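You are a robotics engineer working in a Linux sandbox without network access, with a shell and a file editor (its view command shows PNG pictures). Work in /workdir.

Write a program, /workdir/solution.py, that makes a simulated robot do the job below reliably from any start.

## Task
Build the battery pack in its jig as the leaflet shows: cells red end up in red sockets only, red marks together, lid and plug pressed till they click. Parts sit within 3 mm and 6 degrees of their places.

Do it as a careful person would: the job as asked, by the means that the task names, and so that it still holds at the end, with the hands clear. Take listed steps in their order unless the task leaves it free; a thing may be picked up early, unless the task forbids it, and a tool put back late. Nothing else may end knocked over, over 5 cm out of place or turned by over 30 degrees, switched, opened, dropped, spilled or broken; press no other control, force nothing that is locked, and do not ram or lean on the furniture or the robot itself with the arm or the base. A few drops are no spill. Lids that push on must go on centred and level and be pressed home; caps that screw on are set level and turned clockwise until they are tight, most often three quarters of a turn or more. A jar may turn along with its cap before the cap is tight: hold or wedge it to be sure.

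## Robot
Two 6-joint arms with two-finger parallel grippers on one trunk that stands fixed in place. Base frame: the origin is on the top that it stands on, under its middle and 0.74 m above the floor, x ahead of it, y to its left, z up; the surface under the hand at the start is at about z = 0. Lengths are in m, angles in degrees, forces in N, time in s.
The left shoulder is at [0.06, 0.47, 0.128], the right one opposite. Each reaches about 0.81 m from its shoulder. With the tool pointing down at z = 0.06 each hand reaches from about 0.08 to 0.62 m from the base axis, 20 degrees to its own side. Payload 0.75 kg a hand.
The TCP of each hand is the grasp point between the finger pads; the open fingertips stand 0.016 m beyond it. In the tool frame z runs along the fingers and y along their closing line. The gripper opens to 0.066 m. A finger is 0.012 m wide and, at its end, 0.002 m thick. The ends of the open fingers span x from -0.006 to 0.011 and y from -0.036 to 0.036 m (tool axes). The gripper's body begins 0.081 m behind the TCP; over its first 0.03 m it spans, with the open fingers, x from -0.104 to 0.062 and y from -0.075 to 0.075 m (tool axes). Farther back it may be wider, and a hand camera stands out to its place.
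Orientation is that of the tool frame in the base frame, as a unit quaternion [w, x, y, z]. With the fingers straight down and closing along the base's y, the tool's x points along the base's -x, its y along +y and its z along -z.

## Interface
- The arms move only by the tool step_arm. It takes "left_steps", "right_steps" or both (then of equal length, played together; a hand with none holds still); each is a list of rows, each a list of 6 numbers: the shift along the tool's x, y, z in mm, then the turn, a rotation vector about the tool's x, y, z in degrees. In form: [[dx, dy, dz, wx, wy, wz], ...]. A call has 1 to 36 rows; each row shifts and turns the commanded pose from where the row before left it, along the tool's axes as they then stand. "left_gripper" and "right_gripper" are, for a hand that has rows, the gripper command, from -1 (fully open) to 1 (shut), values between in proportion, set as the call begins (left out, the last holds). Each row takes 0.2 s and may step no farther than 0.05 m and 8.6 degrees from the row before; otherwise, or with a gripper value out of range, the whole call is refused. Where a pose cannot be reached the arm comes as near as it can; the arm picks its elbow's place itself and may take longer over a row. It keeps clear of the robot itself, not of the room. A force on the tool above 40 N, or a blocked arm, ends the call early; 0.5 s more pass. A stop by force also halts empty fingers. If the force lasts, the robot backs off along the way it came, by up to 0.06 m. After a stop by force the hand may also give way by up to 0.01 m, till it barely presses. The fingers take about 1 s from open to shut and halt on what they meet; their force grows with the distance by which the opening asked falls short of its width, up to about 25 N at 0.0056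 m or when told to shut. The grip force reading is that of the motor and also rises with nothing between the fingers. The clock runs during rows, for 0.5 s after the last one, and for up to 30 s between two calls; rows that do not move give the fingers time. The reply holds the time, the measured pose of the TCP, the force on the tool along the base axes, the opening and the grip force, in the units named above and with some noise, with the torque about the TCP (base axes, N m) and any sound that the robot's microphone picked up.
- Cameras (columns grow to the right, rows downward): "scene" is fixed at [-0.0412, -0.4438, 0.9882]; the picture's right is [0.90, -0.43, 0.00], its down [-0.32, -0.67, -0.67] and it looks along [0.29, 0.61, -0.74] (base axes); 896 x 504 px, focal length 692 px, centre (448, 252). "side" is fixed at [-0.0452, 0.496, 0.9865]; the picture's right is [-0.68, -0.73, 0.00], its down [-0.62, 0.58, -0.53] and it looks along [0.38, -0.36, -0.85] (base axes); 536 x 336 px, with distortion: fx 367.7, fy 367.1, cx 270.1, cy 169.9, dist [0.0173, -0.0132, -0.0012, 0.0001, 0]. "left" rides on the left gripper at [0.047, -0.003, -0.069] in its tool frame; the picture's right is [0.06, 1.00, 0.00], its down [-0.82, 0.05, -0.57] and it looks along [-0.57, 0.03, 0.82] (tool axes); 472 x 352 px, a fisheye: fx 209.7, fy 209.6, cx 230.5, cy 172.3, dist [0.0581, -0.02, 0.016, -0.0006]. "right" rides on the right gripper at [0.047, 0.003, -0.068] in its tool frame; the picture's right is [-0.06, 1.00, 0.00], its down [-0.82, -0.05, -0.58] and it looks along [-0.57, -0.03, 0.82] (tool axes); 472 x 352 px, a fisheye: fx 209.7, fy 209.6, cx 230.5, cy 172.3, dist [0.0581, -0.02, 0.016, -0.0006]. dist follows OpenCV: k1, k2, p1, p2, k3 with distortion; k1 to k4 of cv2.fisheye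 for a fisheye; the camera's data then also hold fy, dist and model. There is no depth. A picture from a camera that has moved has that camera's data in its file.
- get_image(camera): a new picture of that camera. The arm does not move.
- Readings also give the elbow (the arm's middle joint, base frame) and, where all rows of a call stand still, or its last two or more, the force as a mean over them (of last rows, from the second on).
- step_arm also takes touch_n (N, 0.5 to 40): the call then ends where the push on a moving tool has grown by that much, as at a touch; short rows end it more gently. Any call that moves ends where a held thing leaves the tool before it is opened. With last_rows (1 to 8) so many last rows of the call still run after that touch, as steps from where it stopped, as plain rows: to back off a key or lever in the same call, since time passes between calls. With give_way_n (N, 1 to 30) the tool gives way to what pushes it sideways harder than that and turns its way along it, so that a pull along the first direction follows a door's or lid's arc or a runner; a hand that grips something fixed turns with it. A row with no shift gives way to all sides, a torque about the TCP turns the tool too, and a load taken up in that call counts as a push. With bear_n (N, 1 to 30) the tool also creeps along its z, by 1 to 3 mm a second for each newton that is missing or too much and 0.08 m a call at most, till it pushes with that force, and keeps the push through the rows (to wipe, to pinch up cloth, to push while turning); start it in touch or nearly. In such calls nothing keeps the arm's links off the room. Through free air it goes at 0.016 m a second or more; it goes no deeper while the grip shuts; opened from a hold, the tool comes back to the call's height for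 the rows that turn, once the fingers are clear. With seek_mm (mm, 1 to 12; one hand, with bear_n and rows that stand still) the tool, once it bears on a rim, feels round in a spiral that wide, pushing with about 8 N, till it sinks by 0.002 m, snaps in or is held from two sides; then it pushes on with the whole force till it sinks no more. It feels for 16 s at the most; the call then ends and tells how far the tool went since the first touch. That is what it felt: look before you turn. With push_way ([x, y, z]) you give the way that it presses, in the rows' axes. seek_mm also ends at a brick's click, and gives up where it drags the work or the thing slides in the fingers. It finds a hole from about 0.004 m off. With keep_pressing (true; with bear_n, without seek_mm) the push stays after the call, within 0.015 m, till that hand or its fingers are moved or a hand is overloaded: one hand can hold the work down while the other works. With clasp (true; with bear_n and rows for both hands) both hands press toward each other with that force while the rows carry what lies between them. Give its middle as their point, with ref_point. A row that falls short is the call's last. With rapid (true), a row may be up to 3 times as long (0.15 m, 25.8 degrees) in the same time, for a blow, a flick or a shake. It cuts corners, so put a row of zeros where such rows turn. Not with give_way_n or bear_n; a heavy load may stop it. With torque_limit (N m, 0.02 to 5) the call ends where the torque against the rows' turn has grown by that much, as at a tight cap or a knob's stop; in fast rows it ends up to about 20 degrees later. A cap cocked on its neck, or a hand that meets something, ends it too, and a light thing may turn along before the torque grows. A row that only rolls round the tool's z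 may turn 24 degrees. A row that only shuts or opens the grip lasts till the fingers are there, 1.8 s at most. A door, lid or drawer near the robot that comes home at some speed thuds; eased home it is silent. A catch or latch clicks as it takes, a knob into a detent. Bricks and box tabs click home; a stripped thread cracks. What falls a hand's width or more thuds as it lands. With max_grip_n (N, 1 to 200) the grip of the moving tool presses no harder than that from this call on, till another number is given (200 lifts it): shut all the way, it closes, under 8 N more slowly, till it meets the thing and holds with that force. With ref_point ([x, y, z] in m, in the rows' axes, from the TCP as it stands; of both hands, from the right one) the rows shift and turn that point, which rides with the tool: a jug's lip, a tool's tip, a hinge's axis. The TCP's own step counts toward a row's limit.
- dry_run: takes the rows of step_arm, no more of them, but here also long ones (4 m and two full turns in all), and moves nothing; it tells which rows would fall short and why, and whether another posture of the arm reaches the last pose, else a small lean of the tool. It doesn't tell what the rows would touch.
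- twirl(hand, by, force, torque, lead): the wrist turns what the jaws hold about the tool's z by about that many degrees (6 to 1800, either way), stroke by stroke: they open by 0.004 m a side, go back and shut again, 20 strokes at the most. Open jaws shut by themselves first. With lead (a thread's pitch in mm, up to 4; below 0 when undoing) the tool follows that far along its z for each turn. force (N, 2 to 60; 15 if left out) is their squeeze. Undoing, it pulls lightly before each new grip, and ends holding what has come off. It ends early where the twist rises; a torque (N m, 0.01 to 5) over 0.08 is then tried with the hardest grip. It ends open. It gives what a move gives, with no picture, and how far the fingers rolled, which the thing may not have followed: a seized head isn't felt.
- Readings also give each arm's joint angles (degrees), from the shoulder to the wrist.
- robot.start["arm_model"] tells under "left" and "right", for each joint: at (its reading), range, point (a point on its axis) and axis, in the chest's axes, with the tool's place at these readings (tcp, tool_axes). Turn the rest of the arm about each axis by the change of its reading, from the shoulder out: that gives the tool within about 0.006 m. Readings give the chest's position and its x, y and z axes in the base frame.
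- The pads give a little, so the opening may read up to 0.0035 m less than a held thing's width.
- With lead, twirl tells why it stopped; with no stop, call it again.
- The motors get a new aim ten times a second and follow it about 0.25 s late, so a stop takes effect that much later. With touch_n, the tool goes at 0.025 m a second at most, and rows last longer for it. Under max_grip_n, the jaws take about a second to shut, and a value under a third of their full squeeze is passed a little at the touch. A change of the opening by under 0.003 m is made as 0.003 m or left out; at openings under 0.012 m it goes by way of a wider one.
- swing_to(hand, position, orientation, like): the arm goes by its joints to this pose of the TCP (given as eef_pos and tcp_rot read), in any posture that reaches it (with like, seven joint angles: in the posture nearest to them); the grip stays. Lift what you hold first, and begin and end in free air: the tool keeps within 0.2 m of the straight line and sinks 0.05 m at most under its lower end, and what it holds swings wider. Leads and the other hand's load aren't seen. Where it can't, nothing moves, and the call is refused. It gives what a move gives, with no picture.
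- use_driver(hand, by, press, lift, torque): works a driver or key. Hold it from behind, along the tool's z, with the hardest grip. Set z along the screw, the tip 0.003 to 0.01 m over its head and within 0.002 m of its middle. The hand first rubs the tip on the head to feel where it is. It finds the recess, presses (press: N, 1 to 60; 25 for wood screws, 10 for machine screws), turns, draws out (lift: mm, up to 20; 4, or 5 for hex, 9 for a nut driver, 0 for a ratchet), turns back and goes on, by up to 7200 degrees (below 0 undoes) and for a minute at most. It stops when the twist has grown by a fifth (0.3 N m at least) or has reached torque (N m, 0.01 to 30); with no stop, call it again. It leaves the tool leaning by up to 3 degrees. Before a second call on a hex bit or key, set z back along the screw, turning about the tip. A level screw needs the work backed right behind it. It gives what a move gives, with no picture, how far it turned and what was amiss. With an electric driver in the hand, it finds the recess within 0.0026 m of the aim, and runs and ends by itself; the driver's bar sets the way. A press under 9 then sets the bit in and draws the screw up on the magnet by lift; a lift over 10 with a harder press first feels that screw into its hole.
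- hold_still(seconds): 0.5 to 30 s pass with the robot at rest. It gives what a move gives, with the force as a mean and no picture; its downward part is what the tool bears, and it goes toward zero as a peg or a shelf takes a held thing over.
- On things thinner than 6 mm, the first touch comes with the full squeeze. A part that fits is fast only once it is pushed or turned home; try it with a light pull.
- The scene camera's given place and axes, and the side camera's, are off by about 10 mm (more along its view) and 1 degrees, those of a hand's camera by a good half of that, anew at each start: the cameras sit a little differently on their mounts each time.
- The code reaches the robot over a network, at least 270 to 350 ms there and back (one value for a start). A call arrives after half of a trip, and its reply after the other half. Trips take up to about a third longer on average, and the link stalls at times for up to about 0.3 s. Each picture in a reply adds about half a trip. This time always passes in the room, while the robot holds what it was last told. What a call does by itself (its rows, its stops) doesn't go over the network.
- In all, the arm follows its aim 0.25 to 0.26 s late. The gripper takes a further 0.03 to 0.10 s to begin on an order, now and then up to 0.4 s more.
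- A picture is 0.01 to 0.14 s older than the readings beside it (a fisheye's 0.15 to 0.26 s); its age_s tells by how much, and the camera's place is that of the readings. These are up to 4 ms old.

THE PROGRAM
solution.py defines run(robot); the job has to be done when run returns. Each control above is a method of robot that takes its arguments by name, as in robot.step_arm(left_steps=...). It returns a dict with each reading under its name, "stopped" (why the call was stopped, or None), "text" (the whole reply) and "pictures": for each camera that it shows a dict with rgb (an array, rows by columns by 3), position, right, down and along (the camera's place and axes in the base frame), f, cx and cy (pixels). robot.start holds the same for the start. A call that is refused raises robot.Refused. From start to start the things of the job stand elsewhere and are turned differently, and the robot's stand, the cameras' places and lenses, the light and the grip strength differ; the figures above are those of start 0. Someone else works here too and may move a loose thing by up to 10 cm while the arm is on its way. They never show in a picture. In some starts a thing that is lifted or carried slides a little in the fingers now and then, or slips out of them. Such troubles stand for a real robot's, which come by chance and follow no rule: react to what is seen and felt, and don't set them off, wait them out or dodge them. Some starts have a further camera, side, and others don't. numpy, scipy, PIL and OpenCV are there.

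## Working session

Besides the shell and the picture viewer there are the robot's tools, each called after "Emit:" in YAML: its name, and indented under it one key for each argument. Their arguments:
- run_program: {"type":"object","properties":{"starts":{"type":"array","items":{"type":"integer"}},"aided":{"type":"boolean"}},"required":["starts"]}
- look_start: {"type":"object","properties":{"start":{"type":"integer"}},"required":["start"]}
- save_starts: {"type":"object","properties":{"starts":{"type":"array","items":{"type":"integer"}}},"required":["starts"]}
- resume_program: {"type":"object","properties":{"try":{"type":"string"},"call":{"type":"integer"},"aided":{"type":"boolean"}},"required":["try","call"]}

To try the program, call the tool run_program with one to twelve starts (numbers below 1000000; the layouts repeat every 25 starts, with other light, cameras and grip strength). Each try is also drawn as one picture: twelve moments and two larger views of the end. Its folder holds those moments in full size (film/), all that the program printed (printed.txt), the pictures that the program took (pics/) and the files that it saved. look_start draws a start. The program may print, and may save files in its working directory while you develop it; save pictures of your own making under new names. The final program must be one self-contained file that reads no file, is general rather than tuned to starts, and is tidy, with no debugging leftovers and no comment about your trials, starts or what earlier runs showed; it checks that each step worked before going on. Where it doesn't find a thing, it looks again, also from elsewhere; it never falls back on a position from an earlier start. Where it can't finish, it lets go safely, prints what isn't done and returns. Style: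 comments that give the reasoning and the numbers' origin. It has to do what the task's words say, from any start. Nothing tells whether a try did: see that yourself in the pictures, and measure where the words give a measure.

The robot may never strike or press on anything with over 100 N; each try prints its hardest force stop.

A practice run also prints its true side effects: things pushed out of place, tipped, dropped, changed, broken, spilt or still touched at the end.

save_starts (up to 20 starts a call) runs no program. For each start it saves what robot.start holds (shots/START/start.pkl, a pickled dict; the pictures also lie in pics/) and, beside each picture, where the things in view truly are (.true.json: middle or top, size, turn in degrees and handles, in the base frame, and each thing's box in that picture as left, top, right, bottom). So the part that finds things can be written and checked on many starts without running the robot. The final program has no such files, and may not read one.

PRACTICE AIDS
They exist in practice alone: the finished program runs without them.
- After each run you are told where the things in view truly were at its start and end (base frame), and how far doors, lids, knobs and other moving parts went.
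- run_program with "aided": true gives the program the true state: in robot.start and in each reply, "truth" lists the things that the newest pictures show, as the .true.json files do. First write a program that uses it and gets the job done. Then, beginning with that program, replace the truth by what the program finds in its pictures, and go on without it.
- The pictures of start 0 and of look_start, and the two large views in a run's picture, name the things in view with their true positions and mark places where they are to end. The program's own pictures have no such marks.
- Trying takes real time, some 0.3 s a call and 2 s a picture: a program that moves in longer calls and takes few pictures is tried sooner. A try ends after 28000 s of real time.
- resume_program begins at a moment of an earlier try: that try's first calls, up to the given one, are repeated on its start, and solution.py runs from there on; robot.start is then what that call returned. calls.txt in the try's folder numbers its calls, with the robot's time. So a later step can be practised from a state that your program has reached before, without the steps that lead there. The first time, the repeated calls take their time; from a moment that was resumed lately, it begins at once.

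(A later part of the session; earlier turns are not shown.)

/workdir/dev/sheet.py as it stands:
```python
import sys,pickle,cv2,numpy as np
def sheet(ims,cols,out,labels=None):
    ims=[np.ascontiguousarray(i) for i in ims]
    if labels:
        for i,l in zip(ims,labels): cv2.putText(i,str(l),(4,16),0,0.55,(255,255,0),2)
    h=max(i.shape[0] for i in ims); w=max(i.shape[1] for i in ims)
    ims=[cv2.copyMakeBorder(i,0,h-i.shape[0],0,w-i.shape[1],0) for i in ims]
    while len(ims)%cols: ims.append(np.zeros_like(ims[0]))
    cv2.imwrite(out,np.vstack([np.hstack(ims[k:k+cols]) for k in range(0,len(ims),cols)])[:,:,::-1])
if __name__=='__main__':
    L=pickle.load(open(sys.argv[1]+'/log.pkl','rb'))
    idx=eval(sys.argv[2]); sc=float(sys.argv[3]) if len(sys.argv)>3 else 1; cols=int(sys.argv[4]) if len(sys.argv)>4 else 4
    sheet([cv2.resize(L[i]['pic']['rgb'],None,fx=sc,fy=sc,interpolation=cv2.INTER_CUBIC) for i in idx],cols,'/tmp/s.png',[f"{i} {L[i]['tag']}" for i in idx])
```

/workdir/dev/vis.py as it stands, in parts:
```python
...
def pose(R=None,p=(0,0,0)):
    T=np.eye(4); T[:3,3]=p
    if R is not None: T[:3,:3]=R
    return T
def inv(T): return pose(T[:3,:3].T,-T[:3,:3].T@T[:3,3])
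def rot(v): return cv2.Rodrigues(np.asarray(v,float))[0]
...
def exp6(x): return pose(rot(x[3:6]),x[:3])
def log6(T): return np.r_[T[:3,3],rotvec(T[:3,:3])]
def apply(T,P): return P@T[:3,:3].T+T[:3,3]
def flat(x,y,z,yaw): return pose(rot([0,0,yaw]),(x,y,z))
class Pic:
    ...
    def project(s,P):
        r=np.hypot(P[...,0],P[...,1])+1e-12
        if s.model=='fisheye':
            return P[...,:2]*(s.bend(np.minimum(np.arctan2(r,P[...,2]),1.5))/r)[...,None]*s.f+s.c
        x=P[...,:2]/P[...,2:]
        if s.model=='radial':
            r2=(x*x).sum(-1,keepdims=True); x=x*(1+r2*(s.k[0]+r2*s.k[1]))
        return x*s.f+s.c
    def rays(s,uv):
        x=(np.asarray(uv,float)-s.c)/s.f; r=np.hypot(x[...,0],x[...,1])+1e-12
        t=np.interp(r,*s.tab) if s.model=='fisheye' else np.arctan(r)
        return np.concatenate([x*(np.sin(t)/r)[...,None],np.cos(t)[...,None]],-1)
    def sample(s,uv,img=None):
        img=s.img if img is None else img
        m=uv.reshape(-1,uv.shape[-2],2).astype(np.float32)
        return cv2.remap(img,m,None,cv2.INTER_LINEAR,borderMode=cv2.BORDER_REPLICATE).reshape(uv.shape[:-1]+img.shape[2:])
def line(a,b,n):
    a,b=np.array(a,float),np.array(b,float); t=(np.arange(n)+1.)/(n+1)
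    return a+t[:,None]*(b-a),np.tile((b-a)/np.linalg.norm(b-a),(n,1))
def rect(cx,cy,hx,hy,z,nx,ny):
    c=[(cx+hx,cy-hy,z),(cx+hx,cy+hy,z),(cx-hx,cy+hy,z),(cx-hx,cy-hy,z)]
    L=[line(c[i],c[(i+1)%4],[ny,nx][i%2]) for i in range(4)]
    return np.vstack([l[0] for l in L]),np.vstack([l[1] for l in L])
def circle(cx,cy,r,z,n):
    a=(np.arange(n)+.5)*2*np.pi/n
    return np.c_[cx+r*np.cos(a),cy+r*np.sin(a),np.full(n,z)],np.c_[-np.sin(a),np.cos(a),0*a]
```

Emit:
run_program:
  starts: [0,2,5,9,12,14]
  aided: true

```text
start 0: the program ran to its end; ended at 157 s after 99 calls; force stops 0; side effects: none; picture: runs/006_start0/film.png
truly, at the start (base frame, m): pack base middle [0.215, 0.142, 0.043], turned 91.0 degrees; pack cell middle [0.186, 0.227, 0.035], turned -143.0 degrees; pack cell middle [0.229, 0.412, 0.04], turned -99.0 degrees; pack cell middle [0.264, 0.49, 0.035], turned 26.0 degrees; pack cell middle [0.273, 0.356, 0.04], turned -99.0 degrees; pack cell middle [0.449, 0.254, 0.035], turned -2.0 degrees; pack cell middle [0.332, 0.396, 0.04], turned -99.0 degrees; pack casing middle [0.44, 0.064, 0.035], turned -172.0 degrees; contact lid middle [0.487, -0.027, 0.01], turned 11.0 degrees; safety plug middle [0.449, 0.504, 0.007], turned 15.0 degrees; cell stand middle [0.277, 0.38, 0.011], turned -99.0 degrees; motor arm middle [0.387, -0.273, 0.018], turned -89.0 degrees; motor arm middle [0.458, -0.273, 0.018], turned -86.0 degrees; motor arm middle [0.315, -0.273, 0.018], turned -93.0 degrees; leaflet middle [0.679, -0.505, 0.133], turned -90.0 degrees; motor arm middle [0.252, -0.273, 0.018], turned -88.0 degrees
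truly, at the end (base frame, m): pack base middle [0.215, 0.142, 0.043], turned 91.0 degrees; pack cell middle [0.186, 0.227, 0.035], turned -143.0 degrees; pack cell middle [0.229, 0.412, 0.04], turned -99.0 degrees; pack cell middle [0.264, 0.49, 0.035], turned 26.0 degrees; pack cell middle [0.273, 0.356, 0.04], turned -99.0 degrees; pack cell middle [0.449, 0.254, 0.035], turned -2.0 degrees; pack cell middle [0.332, 0.396, 0.04], turned -99.0 degrees; pack casing middle [0.44, 0.064, 0.035], turned -172.0 degrees; contact lid middle [0.487, -0.027, 0.01], turned 11.0 degrees; safety plug middle [0.449, 0.504, 0.007], turned 15.0 degrees; motor arm middle [0.387, -0.273, 0.018], turned -89.0 degrees; motor arm middle [0.458, -0.273, 0.018], turned -86.0 degrees; motor arm middle [0.315, -0.273, 0.018], turned -93.0 degrees; cell stand middle [0.277, 0.38, 0.011], turned -99.0 degrees; leaflet middle [0.679, -0.505, 0.133], turned -90.0 degrees; motor arm middle [0.252, -0.273, 0.018], turned -88.0 degrees
-1 0.066 0.1
-0.5 0.0499 0.1
0 0.0329 0.2
0.4 0.0201 0.0
1 0.0 19.6
0 0.0329 0.0
-1 0.066 0.0

start 2: the program ran to its end; ended at 156 s after 99 calls; force stops 0; side effects: none; picture: runs/006_start2/film.png
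truly, at the start (base frame, m): pack base middle [0.256, 0.06, 0.043], turned 160.0 degrees; pack cell middle [0.173, 0.225, 0.035], turned 0.0 degrees; pack cell middle [0.298, 0.414, 0.04], turned -90.0 degrees; pack cell middle [0.458, 0.461, 0.035], turned -119.0 degrees; pack cell middle [0.35, 0.366, 0.04], turned -90.0 degrees; pack cell middle [0.514, 0.25, 0.035], turned -168.0 degrees; pack cell middle [0.402, 0.414, 0.04], turned -90.0 degrees; pack casing middle [0.485, -0.018, 0.035], turned 13.0 degrees; contact lid middle [0.37, 0.028, 0.01], turned -87.0 degrees; safety plug middle [0.496, 0.325, 0.007], turned 179.0 degrees; cell stand middle [0.35, 0.39, 0.011], turned -90.0 degrees; motor arm middle [0.387, -0.273, 0.018], turned -89.0 degrees; motor arm middle [0.458, -0.273, 0.018], turned -86.0 degrees; motor arm middle [0.315, -0.273, 0.018], turned -93.0 degrees; leaflet middle [0.679, -0.505, 0.133], turned -90.0 degrees; motor arm middle [0.252, -0.273, 0.018], turned -88.0 degrees
truly, at the end (base frame, m): pack base middle [0.256, 0.06, 0.043], turned 160.0 degrees; pack cell middle [0.173, 0.225, 0.035], turned 0.0 degrees; pack cell middle [0.298, 0.414, 0.04], turned -90.0 degrees; pack cell middle [0.458, 0.461, 0.035], turned -119.0 degrees; pack cell middle [0.35, 0.366, 0.04], turned -90.0 degrees; pack cell middle [0.514, 0.25, 0.035], turned -168.0 degrees; pack cell middle [0.402, 0.414, 0.04], turned -90.0 degrees; pack casing middle [0.485, -0.018, 0.035], turned 13.0 degrees; contact lid middle [0.37, 0.028, 0.01], turned -87.0 degrees; safety plug middle [0.496, 0.325, 0.007], turned 179.0 degrees; motor arm middle [0.387, -0.273, 0.018], turned -89.0 degrees; motor arm middle [0.458, -0.273, 0.018], turned -86.0 degrees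; motor arm middle [0.315, -0.273, 0.018], turned -93.0 degrees; leaflet middle [0.679, -0.505, 0.133], turned -90.0 degrees; motor arm middle [0.252, -0.273, 0.018], turned -88.0 degrees; cell stand middle [0.35, 0.39, 0.011], turned -90.0 degrees
-1 0.066 0.1
-0.5 0.0501 0.1
0 0.033 0.1
0.4 0.0201 0.1
1 0.0 18.7
0 0.033 0.1
-1 0.066 0.0

start 5: the program ran to its end; ended at 159 s after 99 calls; force stops 0; side effects: none; picture: runs/006_start5/film.png
truly, at the start (base frame, m): pack base middle [0.146, 0.098, 0.043], turned -53.0 degrees; pack cell middle [0.258, 0.182, 0.035], turned 70.0 degrees; pack cell middle [0.274, 0.387, 0.04], turned -83.0 degrees; pack cell middle [0.255, 0.486, 0.035], turned 128.0 degrees; pack cell middle [0.331, 0.346, 0.04], turned -83.0 degrees; pack cell middle [0.455, 0.257, 0.035], turned 68.0 degrees; pack cell middle [0.377, 0.4, 0.04], turned -83.0 degrees; pack casing middle [0.488, 0.09, 0.035], turned 30.0 degrees; contact lid middle [0.274, 0.027, 0.01], turned -73.0 degrees; safety plug middle [0.517, 0.427, 0.007], turned -140.0 degrees; motor arm middle [0.387, -0.273, 0.018], turned -89.0 degrees; motor arm middle [0.458, -0.273, 0.018], turned -86.0 degrees; motor arm middle [0.315, -0.273, 0.018], turned -93.0 degrees; leaflet middle [0.679, -0.505, 0.133], turned -90.0 degrees; motor arm middle [0.252, -0.273, 0.018], turned -88.0 degrees; cell stand middle [0.328, 0.37, 0.011], turned -83.0 degrees
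truly, at the end (base frame, m): pack base middle [0.146, 0.098, 0.043], turned -53.0 degrees; pack cell middle [0.258, 0.182, 0.035], turned 70.0 degrees; pack cell middle [0.274, 0.387, 0.04], turned -83.0 degrees; pack cell middle [0.255, 0.486, 0.035], turned 128.0 degrees; pack cell middle [0.331, 0.346, 0.04], turned -83.0 degrees; pack cell middle [0.455, 0.257, 0.035], turned 68.0 degrees; pack cell middle [0.377, 0.4, 0.04], turned -83.0 degrees; pack casing middle [0.488, 0.09, 0.035], turned 30.0 degrees; contact lid middle [0.274, 0.027, 0.01], turned -73.0 degrees; safety plug middle [0.517, 0.427, 0.007], turned -140.0 degrees; motor arm middle [0.387, -0.273, 0.018], turned -89.0 degrees; motor arm middle [0.458, -0.273, 0.018], turned -86.0 degrees; motor arm middle [0.315, -0.273, 0.018], turned -93.0 degrees; cell stand middle [0.328, 0.37, 0.011], turned -83.0 degrees; leaflet middle [0.679, -0.505, 0.133], turned -90.0 degrees; motor arm middle [0.252, -0.273, 0.018], turned -88.0 degrees
-1 0.066 0.2
-0.5 0.05 0.0
0 0.033 0.1
0.4 0.02 0.0
1 0.0 22.5
0 0.033 0.1
-1 0.066 0.1

start 9: the program ran to its end; ended at 150 s after 99 calls; force stops 0; side effects: none; picture: runs/006_start9/film.png
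truly, at the start (base frame, m): pack base middle [0.455, 0.191, 0.043], turned 122.0 degrees; pack cell middle [0.212, 0.281, 0.035], turned -117.0 degrees; pack cell middle [0.209, 0.39, 0.04], turned -88.0 degrees; pack cell middle [0.188, 0.459, 0.035], turned -37.0 degrees; pack cell middle [0.263, 0.344, 0.04], turned -88.0 degrees; pack cell middle [0.472, 0.305, 0.035], turned 98.0 degrees; pack cell middle [0.313, 0.394, 0.04], turned -88.0 degrees; pack casing middle [0.131, 0.132, 0.035], turned 107.0 degrees; contact lid middle [0.433, -0.033, 0.01], turned -114.0 degrees; safety plug middle [0.423, 0.39, 0.013], turned -40.0 degrees; leaflet middle [0.629, -0.505, 0.133], turned -90.0 degrees; motor arm middle [0.408, -0.273, 0.018], turned -86.0 degrees; motor arm middle [0.337, -0.273, 0.018], turned -89.0 degrees; cell stand middle [0.262, 0.368, 0.011], turned -88.0 degrees; motor arm middle [0.265, -0.273, 0.018], turned -93.0 degrees; plug stand middle [0.437, 0.367, 0.007], turned -98.0 degrees
truly, at the end (base frame, m): pack base middle [0.455, 0.191, 0.043], turned 122.0 degrees; pack cell middle [0.212, 0.281, 0.035], turned -117.0 degrees; pack cell middle [0.209, 0.39, 0.04], turned -88.0 degrees; pack cell middle [0.188, 0.459, 0.035], turned -37.0 degrees; pack cell middle [0.263, 0.344, 0.04], turned -88.0 degrees; pack cell middle [0.472, 0.305, 0.035], turned 98.0 degrees; pack cell middle [0.313, 0.394, 0.04], turned -88.0 degrees; pack casing middle [0.131, 0.132, 0.035], turned 107.0 degrees; contact lid middle [0.433, -0.033, 0.01], turned -114.0 degrees; safety plug middle [0.423, 0.39, 0.013], turned -40.0 degrees; leaflet middle [0.629, -0.505, 0.133], turned -90.0 degrees; motor arm middle [0.408, -0.273, 0.018], turned -86.0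 degrees; motor arm middle [0.337, -0.273, 0.018], turned -89.0 degrees; cell stand middle [0.262, 0.368, 0.011], turned -88.0 degrees; motor arm middle [0.265, -0.273, 0.018], turned -93.0 degrees; plug stand middle [0.437, 0.367, 0.007], turned -98.0 degrees
-1 0.0659 0.1
-0.5 0.05 0.3
0 0.0329 0.1
0.4 0.02 0.0
1 0.0 19.2
0 0.0329 0.1
-1 0.0659 0.0

start 12: the program ran to its end; ended at 150 s after 99 calls; force stops 0; side effects: none; picture: runs/006_start12/film.png
truly, at the start (base frame, m): pack base middle [0.203, 0.035, 0.043], turned -70.0 degrees; pack cell middle [0.157, 0.321, 0.035], turned -100.0 degrees; pack cell middle [0.249, 0.392, 0.04], turned -76.0 degrees; pack cell middle [0.441, 0.495, 0.035], turned -75.0 degrees; pack cell middle [0.311, 0.357, 0.04], turned -76.0 degrees; pack cell middle [0.464, 0.282, 0.035], turned -75.0 degrees; pack cell middle [0.35, 0.416, 0.04], turned -76.0 degrees; pack casing middle [0.221, 0.172, 0.035], turned -68.0 degrees; contact lid middle [0.461, 0.02, 0.01], turned -52.0 degrees; safety plug middle [0.465, 0.382, 0.012], turned 150.0 degrees; motor arm middle [0.387, -0.273, 0.018], turned -89.0 degrees; motor arm middle [0.458, -0.273, 0.018], turned -86.0 degrees; motor arm middle [0.315, -0.273, 0.018], turned -93.0 degrees; leaflet middle [0.679, -0.505, 0.133], turned -90.0 degrees; motor arm middle [0.252, -0.273, 0.018], turned -88.0 degrees; cell stand middle [0.306, 0.381, 0.011], turned -76.0 degrees
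truly, at the end (base frame, m): pack base middle [0.203, 0.035, 0.043], turned -70.0 degrees; pack cell middle [0.157, 0.321, 0.035], turned -100.0 degrees; pack cell middle [0.249, 0.392, 0.04], turned -76.0 degrees; pack cell middle [0.441, 0.495, 0.035], turned -75.0 degrees; pack cell middle [0.311, 0.357, 0.04], turned -76.0 degrees; pack cell middle [0.464, 0.282, 0.035], turned -75.0 degrees; pack cell middle [0.35, 0.416, 0.04], turned -76.0 degrees; pack casing middle [0.221, 0.172, 0.035], turned -68.0 degrees; contact lid middle [0.461, 0.02, 0.01], turned -52.0 degrees; safety plug middle [0.465, 0.382, 0.012], turned 150.0 degrees; motor arm middle [0.387, -0.273, 0.018], turned -89.0 degrees; motor arm middle [0.458, -0.273, 0.018], turned -86.0 degrees; motor arm middle [0.315, -0.273, 0.018], turned -93.0 degrees; cell stand middle [0.306, 0.381, 0.011], turned -76.0 degrees; leaflet middle [0.679, -0.505, 0.133], turned -90.0 degrees; motor arm middle [0.252, -0.273, 0.018], turned -88.0 degrees
-1 0.066 0.2
-0.5 0.05 0.0
0 0.033 0.1
0.4 0.02 0.0
1 0.0 20.7
0 0.033 0.1
-1 0.066 0.1

start 14: the program ran to its end; ended at 153 s after 99 calls; force stops 0; side effects: none; picture: runs/006_start14/film.png
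truly, at the start (base frame, m): pack base middle [0.43, -0.062, 0.043], turned -13.0 degrees; pack cell middle [0.123, 0.305, 0.035], turned 135.0 degrees; pack cell middle [0.209, 0.435, 0.04], turned -86.0 degrees; pack cell middle [0.261, 0.438, 0.04], turned -86.0 degrees; pack cell middle [0.264, 0.39, 0.04], turned -86.0 degrees; pack cell middle [0.382, 0.283, 0.035], turned -21.0 degrees; pack cell middle [0.313, 0.442, 0.04], turned -86.0 degrees; pack casing middle [0.399, 0.123, 0.035], turned -146.0 degrees; contact lid middle [0.231, 0.032, 0.01], turned -74.0 degrees; safety plug middle [0.417, 0.499, 0.007], turned 1.0 degrees; flight camera middle [0.325, -0.141, 0.013], turned -78.0 degrees; flight controller middle [0.255, -0.14, 0.005], turned -104.0 degrees; speed controller middle [0.175, -0.14, 0.005], turned -82.0 degrees; click-in battery middle [0.415, -0.17, 0.015], turned -95.0 degrees; cell stand middle [0.263, 0.414, 0.011], turned -86.0 degrees; plug stand middle [0.385, 0.375, 0.007], turned -90.0 degrees
truly, at the end (base frame, m): pack base middle [0.43, -0.062, 0.043], turned -13.0 degrees; pack cell middle [0.123, 0.305, 0.035], turned 135.0 degrees; pack cell middle [0.209, 0.435, 0.04], turned -86.0 degrees; pack cell middle [0.261, 0.438, 0.04], turned -86.0 degrees; pack cell middle [0.264, 0.39, 0.04], turned -86.0 degrees; pack cell middle [0.382, 0.283, 0.035], turned -21.0 degrees; pack cell middle [0.313, 0.442, 0.04], turned -86.0 degrees; pack casing middle [0.399, 0.123, 0.035], turned -146.0 degrees; contact lid middle [0.231, 0.032, 0.01], turned -74.0 degrees; safety plug middle [0.417, 0.499, 0.007], turned 1.0 degrees; flight camera middle [0.325, -0.141, 0.013], turned -78.0 degrees; flight controller middle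 [0.255, -0.14, 0.005], turned -104.0 degrees; cell stand middle [0.263, 0.414, 0.011], turned -86.0 degrees; speed controller middle [0.175, -0.14, 0.005], turned -82.0 degrees; plug stand middle [0.385, 0.375, 0.007], turned -90.0 degrees; click-in battery middle [0.415, -0.17, 0.015], turned -95.0 degrees
-1 0.066 0.1
-0.5 0.0499 0.1
0 0.0329 0.0
0.4 0.0201 0.1
1 0.0 18.2
0 0.0329 0.0
-1 0.066 0.0
```

```bash
cd /workdir; cat >> dev/vis.py <<'E'
PAINT=dict(table=(120,152,175),cream=(215,213,185),red=(235,80,70),dark=(70,66,62),black=(30,26,18),maroon=(140,40,20),yellow=(225,190,50),
  orange=(235,170,50),cyan=(70,150,190),steel=(200,200,200),white=(210,210,210),grey=(105,100,95),finger=(50,48,48))
FEAT=np.array([[.2,.2,.2],[.8,-.8,0],[.4,.4,-.8]],np.float32)
MM=1e-3
def box(x,y,z0,z1,hx,hy,paint): return ('box',np.array([x,y,(z0+z1)/2])*MM,np.array([hx,hy,(z1-z0)/2])*MM,paint)
def cyl(x,y,z0,z1,r,paint): return ('cyl',np.array([x,y,(z0+z1)/2])*MM,np.array([r,r,(z1-z0)/2])*MM,paint)
class Shape:
    def __init__(s,solids,n=None,mute=()):
        s.solids=solids; s.n=n or {}
        s.round=np.array([k[0]=='cyl' for k in solids]); s.c=np.array([k[1] for k in solids]); s.h=np.array([k[2] for k in solids])
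        s.paint=np.array([PAINT[k[3]] for k in solids],float)
        P,D,S,G=[],[],[],[]; s.rods=[]
        def add(i,e,step): P.append(e[0]);D.append(e[1]);S.append(np.full(len(e[0]),step));G.append(np.full(len(e[0]),i))
        def cnt(key,L): return s.n.setdefault(key,max(2,int(L/MM)))
        for i,(kind,c,h,_) in enumerate(solids):
            if i in mute: continue
            thin=h[2]<.2*MM
            for sz in ((1,) if thin else (1,-1)):
                z=c[2]+sz*h[2]
                if kind=='box': add(i,rect(c[0],c[1],h[0],h[1],z,cnt((i,0),2*h[0]),cnt((i,1),2*h[1])),MM)
                else: add(i,circle(c[0],c[1],h[0],z,cnt((i,0),2*np.pi*h[0])),MM)
            if thin: continue
            n=cnt((i,2),2*h[2])
            if kind=='box':
                for a in (1,-1):
                    for b in (1,-1): add(i,line(c+h*[a,b,-1],c+h*[a,b,1],n),MM)
            else:
                for a in (1,-1):
                    s.rods.append((sum(map(len,P)),n,c,h[0],a)); add(i,line(c+h*[0,0,-1],c+h*[0,0,1],n),MM)
        s.P,s.D,s.G=np.vstack(P),np.vstack(D),np.concatenate(G)
    def points(s,eye):
        P=s.P.copy()
        for k,n,c,r,side in s.rods:
            v=eye[:2]-c[:2]; d=max(np.hypot(*v),r*1.001); a=np.arctan2(v[1],v[0])+side*np.arccos(r/d)
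            P[k:k+n,:2]=c[:2]+r*np.array([np.cos(a),np.sin(a)])
        return P
    def trace(s,eye,d):
        o=(eye-s.c)[None]; d=d[:,None,:]; d=np.where(abs(d)<1e-9,1e-9,d)
        a,b=(-s.h-o)/d,(s.h-o)/d; lo,hi=np.minimum(a,b),np.maximum(a,b)
        A=(d[...,:2]**2).sum(-1); B=(d[...,:2]*o[...,:2]).sum(-1); q=B*B-A*((o[...,:2]**2).sum(-1)-s.h[:,0]**2)
        w=np.sqrt(np.maximum(q,0))
        for k in (0,1):
            lo[...,k]=np.where(s.round,np.where(q>0,(-B-w)/A,9),lo[...,k]); hi[...,k]=np.where(s.round,(-B+w)/A,hi[...,k])
        t=lo.max(-1); t=np.where((t<hi.min(-1))&(t>0),t,np.inf)
        i=t.argmin(1); n=np.arange(len(i)); face=lo[n,i].argmax(-1)
        return t[n,i],i,face
def shoot(scene,d):
    """scene: list of (shape, camera-from-part). returns depth, colour"""
    t=np.full(len(d),np.inf); col=np.tile(np.array(PAINT['table'],float),(len(d),1))
    for sh,T in scene:
        ti,i,face=sh.trace(inv(T)[:3,3],d@T[:3,:3]); m=ti<t
        t[m]=ti[m]; col[m]=(sh.paint[i]*np.where(face==2,1,.6)[:,None])[m]
    return t,col
def outline(pic,sh,T,others=(),gap=2.5):
    P=sh.points(inv(T)[:3,3]); Pc=apply(T,P); uv=pic.project(Pc)
    tan=pic.project(apply(T,P+sh.D*MM))-uv; L=np.hypot(*tan.T)+1e-9
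    k=np.flatnonzero(np.diff(np.floor(np.cumsum(L)/gap),prepend=0)>0)
    H,W=pic.rgb.shape[:2]
    k=k[(uv[k,0]>3)&(uv[k,0]<W-4)&(uv[k,1]>3)&(uv[k,1]<H-4)&(Pc[k,2]>0.005)]
    if pic.model=='fisheye': k=k[np.hypot(*(uv[k]-pic.c).T)<228]
    uv=uv[k]; n=np.c_[-tan[k,1],tan[k,0]]/L[k,None]; N=len(k)
    if N==0: return k,P[k],uv,n,np.zeros((0,3))
    t,col=shoot([(sh,T),*others],pic.rays(np.vstack([uv-.15*n,uv+.15*n])))
    dist=np.linalg.norm(Pc[k],axis=1); t=t.reshape(2,N); col=col.reshape(2,N,3)
    want=(col[1]-col[0])@FEAT.T
    ok=(t.min(0)>dist-1.2*MM)&(t.min(0)<dist+2*MM)&(np.linalg.norm(want,axis=1)>12)
    return k[ok],P[k][ok],uv[ok],n[ok],want[ok]
def find_edges(pic,uv,n,want,reach):
    if not hasattr(pic,'feat'): pic.feat=cv2.GaussianBlur(pic.img@FEAT.T,(0,0),.7)
    s=np.arange(-reach-1,reach+1.01,.5); t=np.c_[n[:,1],-n[:,0]]
    g=uv[:,None]+s[None,:,None]*n[:,None]
    prof=(pic.sample(g+.8*t[:,None],pic.feat)+pic.sample(g-.8*t[:,None],pic.feat))/2
    d=(prof[:,4:]-prof[:,:-4])/2; s=s[2:-2]
    size=np.linalg.norm(want,axis=1); r=np.einsum('nsc,nc->ns',d,want/size[:,None])
    cos=r/(np.linalg.norm(d,axis=2)+1e-6)
    peak=(r[:,1:-1]>=r[:,:-2])&(r[:,1:-1]>r[:,2:])
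    sc=np.where(peak,(np.minimum(r,size[:,None]*.25)*np.maximum(cos,0)*np.exp(-.5*(s/reach)**2))[:,1:-1],0)
    j=sc.argmax(1)+1; i=np.arange(len(j)); a,b,c=r[i,j-1],r[i,j],r[i,j+1]
    off=s[j]+.25*np.clip((a-c)/np.minimum(a-2*b+c,-1e-6),-1,1)
    w=np.where((sc.max(1)>0)&(cos[i,j]>.6)&(b>2),np.clip(b/15,0,1),0)
    return off,w
def jac(pic,T,P,n):
    Pc=apply(T,P); uv=pic.project(Pc)
    g=np.stack([((pic.project(Pc+e*1e-6)-uv)*n).sum(1)/1e-6 for e in np.eye(3)],1)@T[:3,:3]
    return np.c_[g,np.cross(P,g)]
def track(pic,sh,T,others=(),sig=(.01,.01,.01,.1,.1,.1),reaches=(12,8,5,3,2,2),hide=None):
    T0=T; Wp=np.diag(1/np.array(sig)**2)
    for reach in reaches:
        k,P,uv,n,want=outline(pic,sh,T,others)
        if hide is not None and len(k):
            m=pic.sample(uv[None],hide)[0]<.1; k,P,uv,n,want=k[m],P[m],uv[m],n[m],want[m]
        if len(k)<8: return T,dict(q=0,n=0)
        off,w=find_edges(pic,uv,n,want,reach); J=jac(pic,T,P,n); x=np.zeros(6); x0=log6(inv(T0)@T)
        for it in range(5):
            c=max(.6,reach/(1+it)/1.5); r=off-J@x; ww=w/(1+(r/c)**2)**2/max(1,c)**2
            H=J.T@(J*ww[:,None]); x=np.linalg.solve(H+Wp,J.T@(ww*off)-Wp@x0)
        T=T@exp6(x)
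    r=off-J@x
    return T,dict(k=k,uv=uv+off[:,None]*n,n=n,w=w,r=r,H=H,q=np.mean((w>0)&(abs(r)<1)),P=P)
def draw(pic,fits,sc=3):
    im=cv2.resize(pic.rgb,None,fx=sc,fy=sc,interpolation=cv2.INTER_CUBIC)
    for T,f in fits:
        if 'P' not in f: continue
        for p,w,r in zip(pic.project(apply(T,f['P'])),f['w'],f['r']):
            cv2.circle(im,tuple(np.round(((p+.5)*sc-.5)*8).astype(int)),8,(0,255,0) if w>0 and abs(r)<1 else (255,0,255),-1,cv2.LINE_AA,3)
    return im
E
cat > dev/models.py <<'E'
from vis import *
def jig(d):
    t=d['t']; a,b,w,r=d['px'],d['py'],d['w'],d['t']+d['rim']
    return [box(0,0,0,t,d['hx'],d['hy'],'cream'),cyl(d['dx'],0,t,t+.2,d['dr'],'red'),
      box(a+w/2,0,t,r,w/2,b+w,'cream'),box(-a-w/2,0,t,r,w/2,b+w,'cream'),box(0,b+w/2,t,r,a,w/2,'cream'),box(0,-b-w/2,t,r,a,w/2,'cream')]
JIG=dict(hx=84,hy=54,t=6,px=55,py=30.5,w=4,rim=6,dx=72,dr=6.5)
def base(d):
    f,t=d['f'],d['t']; S=[box(0,0,0,f,54,29.5,'dark'),box(0,0,f,t,d['hx'],d['hy'],'dark')]
    for i in (-1,0,1):
        for j in (-1,1):
            x,y=i*d['sx'],j*d['sy']
            if (i!=0)==(j==d['side']): S+=[cyl(x,y,t,t+.1,d['ro'],'red'),cyl(x,y,t,t+.2,d['ri'],'maroon')]
            else: S+=[cyl(x,y,t,t+.2,d['rb'],'black')]
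    for s,c in ((1,'red'),(-1,'dark')): S+=[cyl(s*d['px'],0,t,d['pz'],d['pr'],c),cyl(s*d['px'],0,d['pz'],d['tz'],d['tr'],c)]
    return S
BASE=dict(f=5,t=26,hx=51.5,hy=27,sx=26,sy=12.5,ro=12.7,ri=11,rb=11,px=45,pz=78,pr=3.5,tz=86,tr=2,side=-1)
def casing(d):
    w=d['w']; h=d['h']
    return [box(54-w/2,0,0,h,w/2,29.5,'yellow'),box(-54+w/2,0,0,h,w/2,29.5,'yellow'),box(0,29.5-w/2,0,h,54-w,w/2,'yellow'),box(0,-29.5+w/2,0,h,54-w,w/2,'yellow')]
CASING=dict(w=2,h=70)
def lid(d):
    t=d['t']; a,b,w,x,h=d['a'],d['b'],d['w'],d['sx'],d['h']
    return [box(0,0,d['z0'],t,54,29.5,'grey'),box(d['rx'],0,t,t+.2,d['rw'],d['ry'],'red'),cyl(d['px'],0,t,t+.2,d['pr'],'black'),cyl(-d['px'],0,t,t+.2,d['pr'],'black'),
      box(x+a-w/2,0,t,h,w/2,b,'orange'),box(x-a+w/2,0,t,h,w/2,b,'orange'),box(x,b-w/2,t,h,a-w,w/2,'orange'),box(x,-b+w/2,t,h,a-w,w/2,'orange'),box(x,0,t,t+.2,a-w,b-w,'black')]
LID=dict(z0=0,t=10,h=20,a=10.5,b=6.5,w=2,sx=-8,rx=33,rw=5,ry=27,px=45,pr=2.5)
def cell(d):
    return [cyl(0,0,0,d['b'],10.5,'cyan'),cyl(0,0,d['b'],d['t'],10.5,'red'),cyl(0,0,d['t'],70,d['r'],'steel')]
CELL=dict(b=57,t=69,r=3.5)
def plug(d):
    return [box(0,0,-15,d['m'],d['bx'],d['by'],'orange'),box(0,0,d['m'],15,11,7,'red')]
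PLUG=dict(m=-1,bx=8,by=4)
E
cat > /tmp/t.py <<'E'
import sys; sys.path.insert(0,'dev')
from models import *; import pickle,time
from sheet import sheet
L=pickle.load(open('runs/005_start0/log.pkl','rb'))
ims=[]
def go(i,sh,W,cr):
    p=Pic(L[i]['pic']); t=time.time()
    hide=(cv2.dilate((cv2.GaussianBlur(p.img.max(2),(0,0),1)<75).astype(np.uint8),np.ones((7,7)))).astype(np.float32); hide[:125]=0; hide[:,180:298]=0
    T,f=track(p,sh,inv(p.T)@W,hide=hide,reaches=(20,14,10,8,5,3,2,2)); print(i,round(f['q'],2),len(f['k']),np.round(log6(p.T@T)*[1e3,1e3,1e3,57.3,57.3,57.3],1),round(time.time()-t,3))
    x,y=cr
    ims.append(draw(p,[(T,f)])[3*y:3*y+500,3*x:3*x+630])
for i,cr in ((2,(150,20)),(7,(110,30))): go(i,Shape(jig(JIG)),flat(.36,.229,0,-np.pi/2),cr)
for i,cr in ((13,(130,20)),(14,(130,30)),(16,(130,15))): go(i,Shape(base(BASE)),flat(.215,.142,0,np.radians(91)),cr)
for i,cr in ((21,(130,15)),): go(i,Shape(casing(CASING)),flat(.44,.064,0,np.radians(-172)),cr)
for i,cr in ((39,(130,15)),(41,(130,15))): go(i,Shape(lid(LID)),flat(.487,-.027,0,np.radians(11)),cr)
for i,cr in ((30,(130,15)),): go(i,Shape(plug(PLUG)),flat(.449,.504,.007,np.radians(15))@pose(rot([np.pi/2,0,0])),cr)
sheet(ims,3,'/tmp/s.png',range(9))
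E
python3 /tmp/t.py
```

```text
2 0.93 362 [364.2 215.9  -6.7   0.8   1.8 -89.9] 0.036
7 0.75 511 [ 3.642e+02  2.222e+02 -7.200e+00  5.000e-01  3.000e-01 -9.000e+01] 0.038
13 0.48 604 [ 2.222e+02  1.496e+02 -1.010e+01  1.300e+00  1.000e-01  9.160e+01] 0.057
14 0.48 638 [ 2.310e+02  1.469e+02 -3.500e+00 -2.000e-01  7.000e-01  9.110e+01] 0.057
16 0.61 534 [221.4 142.   -8.6   2.2  -1.7  91.4] 0.059
21 0.58 517 [ 448.4   70.9   -8.4   -0.9    1.4 -172.2] 0.034
39 0.73 313 [489.9 -25.7  -3.9   2.6  -1.6  12.5] 0.029
41 0.4 313 [488.9 -27.6  -3.4   3.1  -0.9  13.3] 0.028
30 0.78 92 [451.9 508.6  -4.1  91.5   8.3  14.9] 0.015
```

View /tmp/s.png

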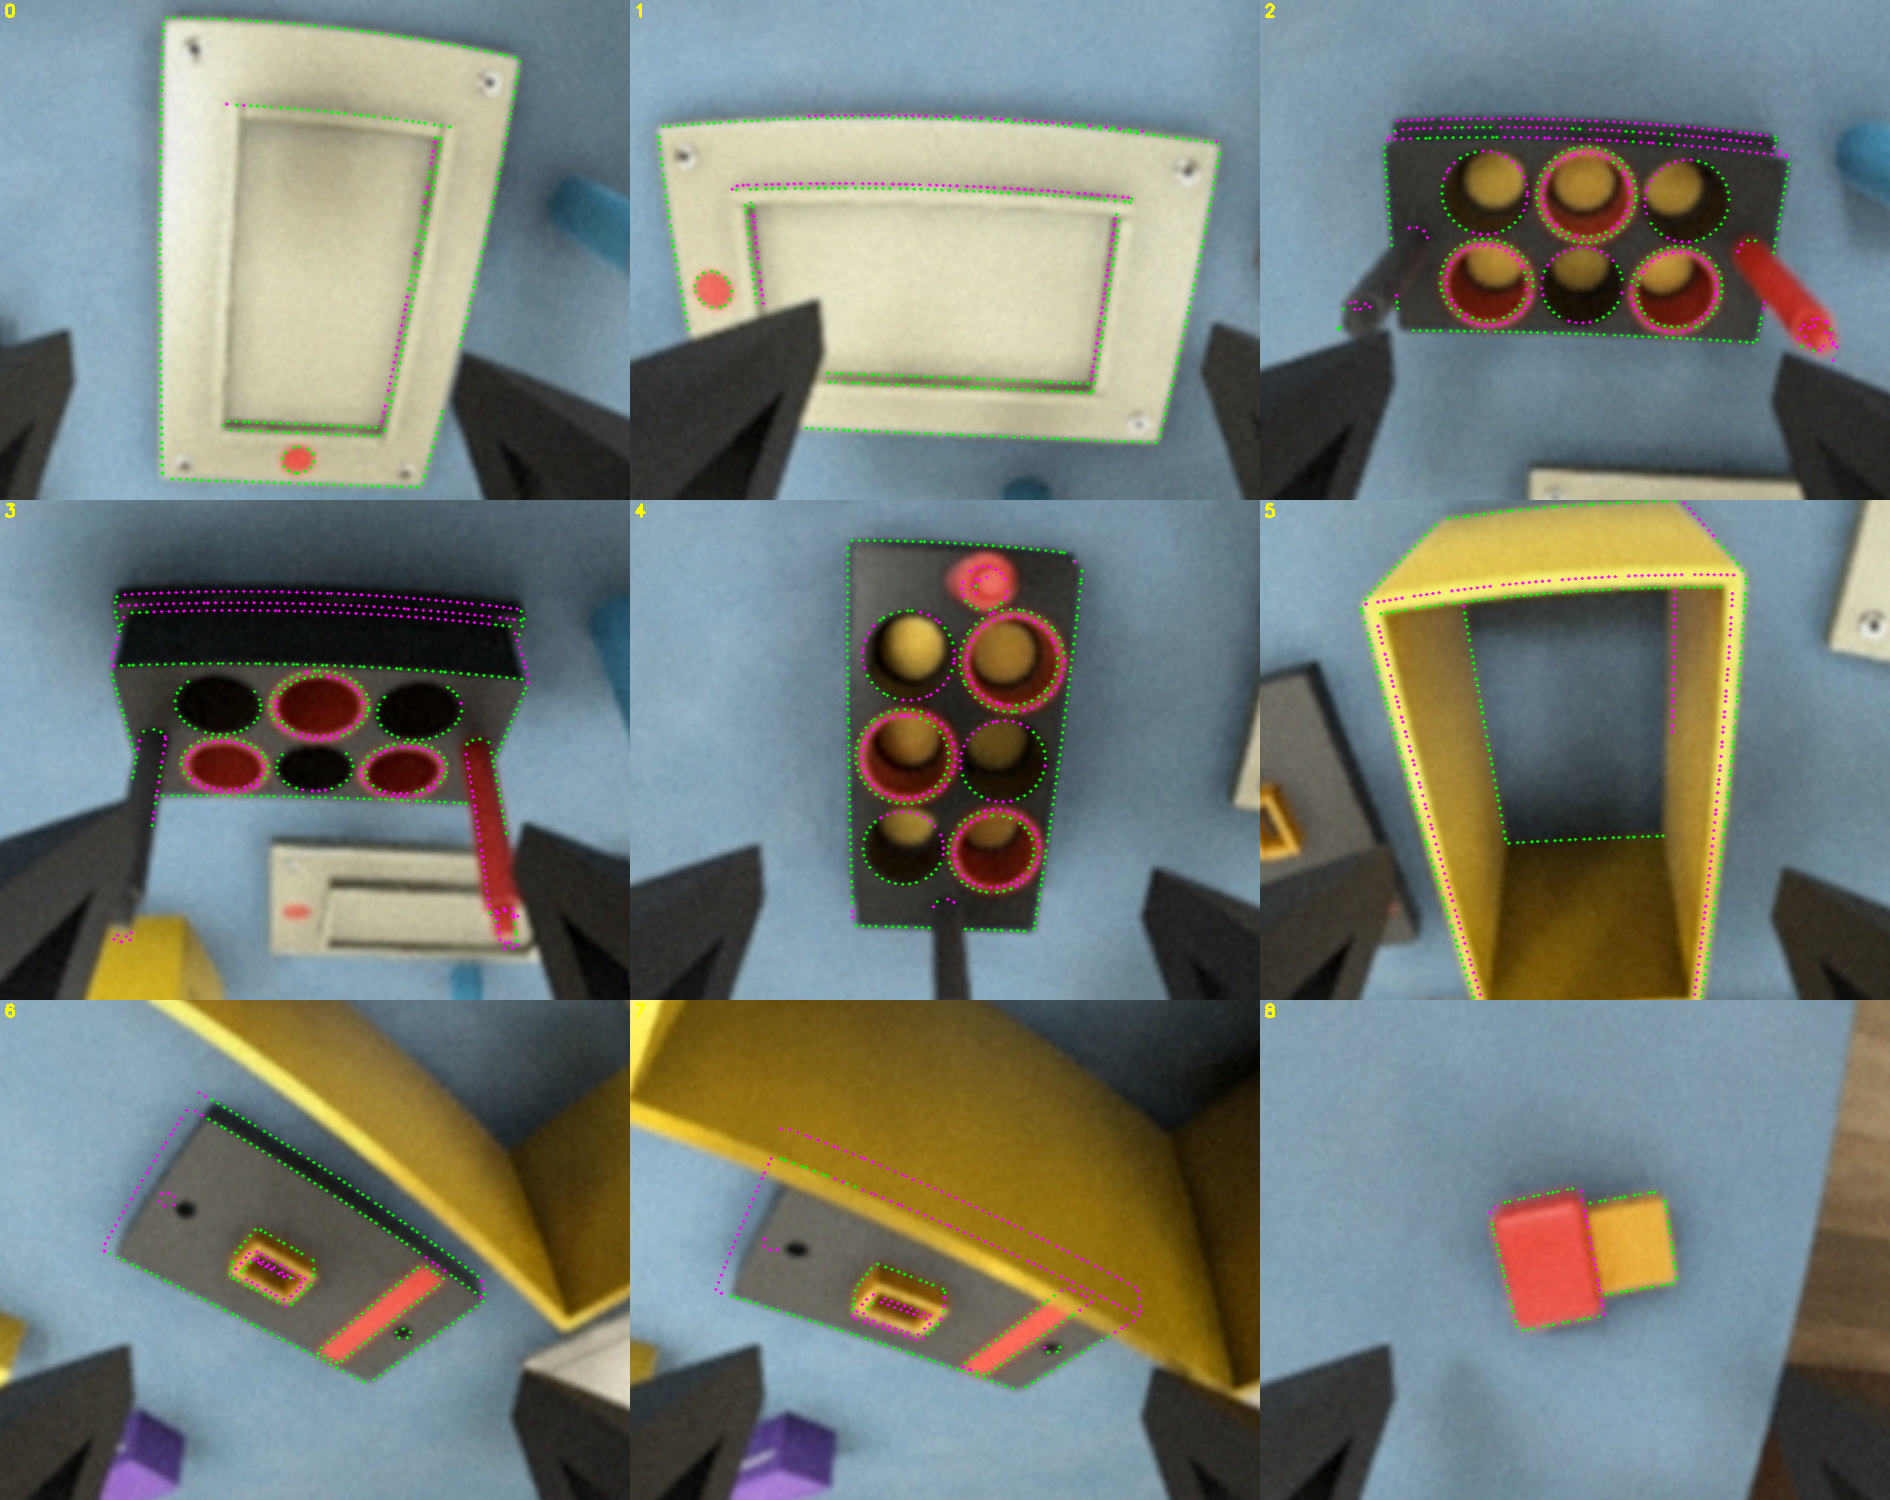

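```bash
cd /workdir; python3 - <<'E'
s=open('dev/vis.py').read()
s=s.replace('''    for sh,T in scene:
        ti,i,face=sh.trace(inv(T)[:3,3],d@T[:3,:3]); m=ti<t
        t[m]=ti[m];''','''    who=np.full(len(d),-1)
    for j,(sh,T) in enumerate(scene):
        ti,i,face=sh.trace(inv(T)[:3,3],d@T[:3,:3]); m=ti<t
        who[m]=i[m] if j==0 else -1
        t[m]=ti[m];''').replace("    return t,col\n","    return t,col,who\n").replace("t,col=shoot","t,col,who=shoot")
s=s.replace("ok=(t.min(0)>dist-1.2*MM)&(t.min(0)<dist+2*MM)&","own=who.reshape(2,N)==sh.G[k]; side=sh.rod[k]\n    ok=np.where(side,(own[0]!=own[1])&(own|(t>dist)).all(0),own.any(0)&(t.max(0)>dist-.6*MM)&(t.min(0)>dist-3*MM))&")
s=s.replace("np.concatenate(G)\n","np.concatenate(G)\n        s.rod=np.zeros(len(s.P),bool)\n        for k,n,*_ in s.rods: s.rod[k:k+n]=True\n")
s+='''
def shift_search(pic,sh,T,R=30,others=(),hide=None):
    if not hasattr(pic,'feat'): pic.feat=cv2.GaussianBlur(pic.img@FEAT.T,(0,0),.7)
    k,P,uv,n,want=outline(pic,sh,T,others,gap=6)
    if len(k)<8: return T,0
    g=np.arange(-R,R+1,2.); G=np.stack(np.meshgrid(g,g),-1).reshape(-1,2); q=uv[:,None]+G[None]
    d=pic.sample(q+2*n[:,None],pic.feat)-pic.sample(q-2*n[:,None],pic.feat)
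    size=np.linalg.norm(want,axis=1); r=np.einsum('nsc,nc->ns',d,want/size[:,None]); cos=r/(np.linalg.norm(d,axis=2)+1e-6)
    sc=(np.clip(r/size[:,None]/.5,0,1)*np.maximum(cos,0)**2).mean(0); j=sc.argmax()
    a,b=pic.rays(np.array([uv.mean(0),uv.mean(0)+G[j]]))
    return pose(rot(np.cross(a,b)))@T,sc[j]
def darkmask(p):
    m=(cv2.GaussianBlur(p.img.max(2),(0,0),1)<85).astype(np.uint8)
    n,lab=cv2.connectedComponents(cv2.morphologyEx(m,cv2.MORPH_OPEN,np.ones((3,3))))
    ids=set(lab[230:300,40:140].ravel())|set(lab[230:300,340:430].ravel()); ids.discard(0)
    m=np.isin(lab,list(ids)).astype(np.uint8); m[:112]=0
    return cv2.dilate(m,np.ones((9,9))).astype(np.float32)
'''
open('dev/vis.py','w').write(s)
E
cat > dev/fitdims.py <<'E'
from models import *
def fitdims(maker,d,free,views,rounds=3,mute=(),sig=(.01,.01,.01,.1,.1,.1),verbose=True):
    """views: list of [pic,T,hide,others]"""
    d=dict(d)
    for rnd in range(rounds):
        sh=Shape(maker(d),mute=mute); alts=[Shape(maker({**d,k:d[k]+.01}),n=sh.n,mute=mute) for k in free]
        A=np.eye(len(free)+1)*.05; b=np.zeros(len(free)+1); qs=[]; rs=[]
        for v in views:
            pic,T,hide,others=v
            T,f=track(pic,sh,T,others,hide=hide,reaches=(6,4,3,3) if rnd<rounds-2 else (3,2),sig=sig); v[1]=T
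            if 'P' not in f: continue
            eye=inv(T)[:3,3]; uv=pic.project(apply(T,f['P']))
            off,w=find_edges(pic,uv,f['n'],outline_want(pic,sh,T,others,f),6 if rnd<rounds-2 else 2)
            c=2.5 if rnd<rounds-2 else .7
            w=w/(1+(off/c)**2)**2; J=jac(pic,T,f['P'],f['n'])
            K=np.stack([((pic.project(apply(T,a.points(eye)[f['k']]))-uv)*f['n']).sum(1)/.01 for a in alts]+[np.sign(f['want'][:,0])*0],1)
            Q=np.linalg.solve(J.T@(J*w[:,None])+np.diag(1/np.array(sig)**2)*.1,(J*w[:,None]).T); K2=K-J@(Q@K); o2=off-J@(Q@off)
            A+=K2.T@(K2*w[:,None]); b+=K2.T@(w*o2); qs.append(f['q']); rs.append(np.sqrt((w*o2**2).sum()/w.sum()))
        x=np.linalg.solve(A,b); sd=np.sqrt(np.diag(np.linalg.inv(A)))
        for k,dx in zip(free,x): d[k]+=float(np.clip(dx,-2,2))
    if verbose: print({k:(round(d[k],2),round(s,2)) for k,s in zip(free,map(float,sd))},'q',np.round(np.mean(qs),2),'rms',np.round(np.mean(rs),2))
    return d
def outline_want(pic,sh,T,others,f): return f['want']
E
sed -i 's/dict(k=k,uv=uv+off/dict(k=k,want=want,uv=uv+off/' dev/vis.py
cat > dev/jigs.py <<'E'
from fitdims import *; import pickle,sys
from sheet import sheet
def findjig(p):
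    g=np.stack(np.meshgrid(np.arange(400)*.001+.12,np.arange(300)*.001+.08),-1); P=np.dstack([g,np.full(g.shape[:2],.006)])
    im=p.sample(p.project(apply(inv(p.T),P))); m=((im[...,0]>im[...,2]+5)&(im[...,2]>120)).astype(np.float32)
    s=cv2.boxFilter(m,-1,(108,168)); y,x=np.unravel_index(s.argmax(),s.shape); return g[y,x]
out={}; ims=[]
for st in (0,2,5,9,12,14):
    L=pickle.load(open(f'runs/006_start{st}/log.pkl','rb')); sh=Shape(jig(JIG))
    p=Pic(L[1+3]['pic']); x,y=findjig(p); W=flat(x,y,0,-np.pi/2); V=[]
    for i,l in enumerate(L):
        if l['tag'].startswith('fing'): continue
        p=Pic(l['pic']); hide=darkmask(p); T,sc=shift_search(p,sh,inv(p.T)@W,40)
        T,f=track(p,sh,T,hide=hide,sig=(.02,.02,.02,.1,.1,.1),reaches=(14,10,8,5,3,2,2))
        if f['q']>.55: V.append([p,T,hide,(),i])
    print(st,x,y,len(V))
    views=[v[:4] for v in V]
    d=fitdims(jig,JIG,['hy','t','px','py','w','rim','dx','dr'],views,rounds=5)
    out[st]=(V,L)
pickle.dump({st:[(v[4],v[1]) for v in V] for st,(V,L) in out.items()},open('/tmp/jig0.pkl','wb'))
E
cd dev; ln -s ../runs runs; ln -s ../shots shots; python3 jigs.py
```

```text
0 0.359 0.22100000000000003 36
{'hy': (54.3, 0.08), 't': (7.22, 0.16), 'px': (54.6, 0.08), 'py': (30.05, 0.07), 'w': (4.89, 0.1), 'rim': (8.15, 0.1), 'dx': (71.77, 0.16), 'dr': (6.42, 0.1)} q 0.9 rms 0.19
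2 0.351 0.21100000000000002 36
{'hy': (54.28, 0.04), 't': (7.86, 0.41), 'px': (54.46, 0.04), 'py': (30.1, 0.04), 'w': (4.75, 0.08), 'rim': (9.24, 0.11), 'dx': (71.95, 0.09), 'dr': (6.53, 0.06)} q 0.86 rms 0.2
5 0.366 0.21800000000000003 36
{'hy': (54.26, 0.04), 't': (9.56, 0.27), 'px': (54.63, 0.04), 'py': (30.26, 0.05), 'w': (4.79, 0.07), 'rim': (8.67, 0.09), 'dx': (72.04, 0.1), 'dr': (6.64, 0.07)} q 0.92 rms 0.21
9 0.328 0.237 36
{'hy': (54.34, 0.06), 't': (8.83, 0.23), 'px': (54.36, 0.07), 'py': (30.04, 0.06), 'w': (5.07, 0.09), 'rim': (8.49, 0.1), 'dx': (71.49, 0.14), 'dr': (6.48, 0.09)} q 0.91 rms 0.2
12 0.363 0.21100000000000002 35
{'hy': (54.48, 0.06), 't': (8.64, 0.22), 'px': (54.21, 0.06), 'py': (30.27, 0.06), 'w': (4.79, 0.09), 'rim': (8.0, 0.1), 'dx': (71.2, 0.16), 'dr': (6.2, 0.11)} q 0.84 rms 0.2
14 0.261 0.203 36
{'hy': (54.29, 0.03), 't': (8.31, 0.45), 'px': (54.71, 0.04), 'py': (30.45, 0.04), 'w': (4.18, 0.07), 'rim': (8.71, 0.1), 'dx': (72.23, 0.09), 'dr': (6.7, 0.06)} q 0.87 rms 0.21
```

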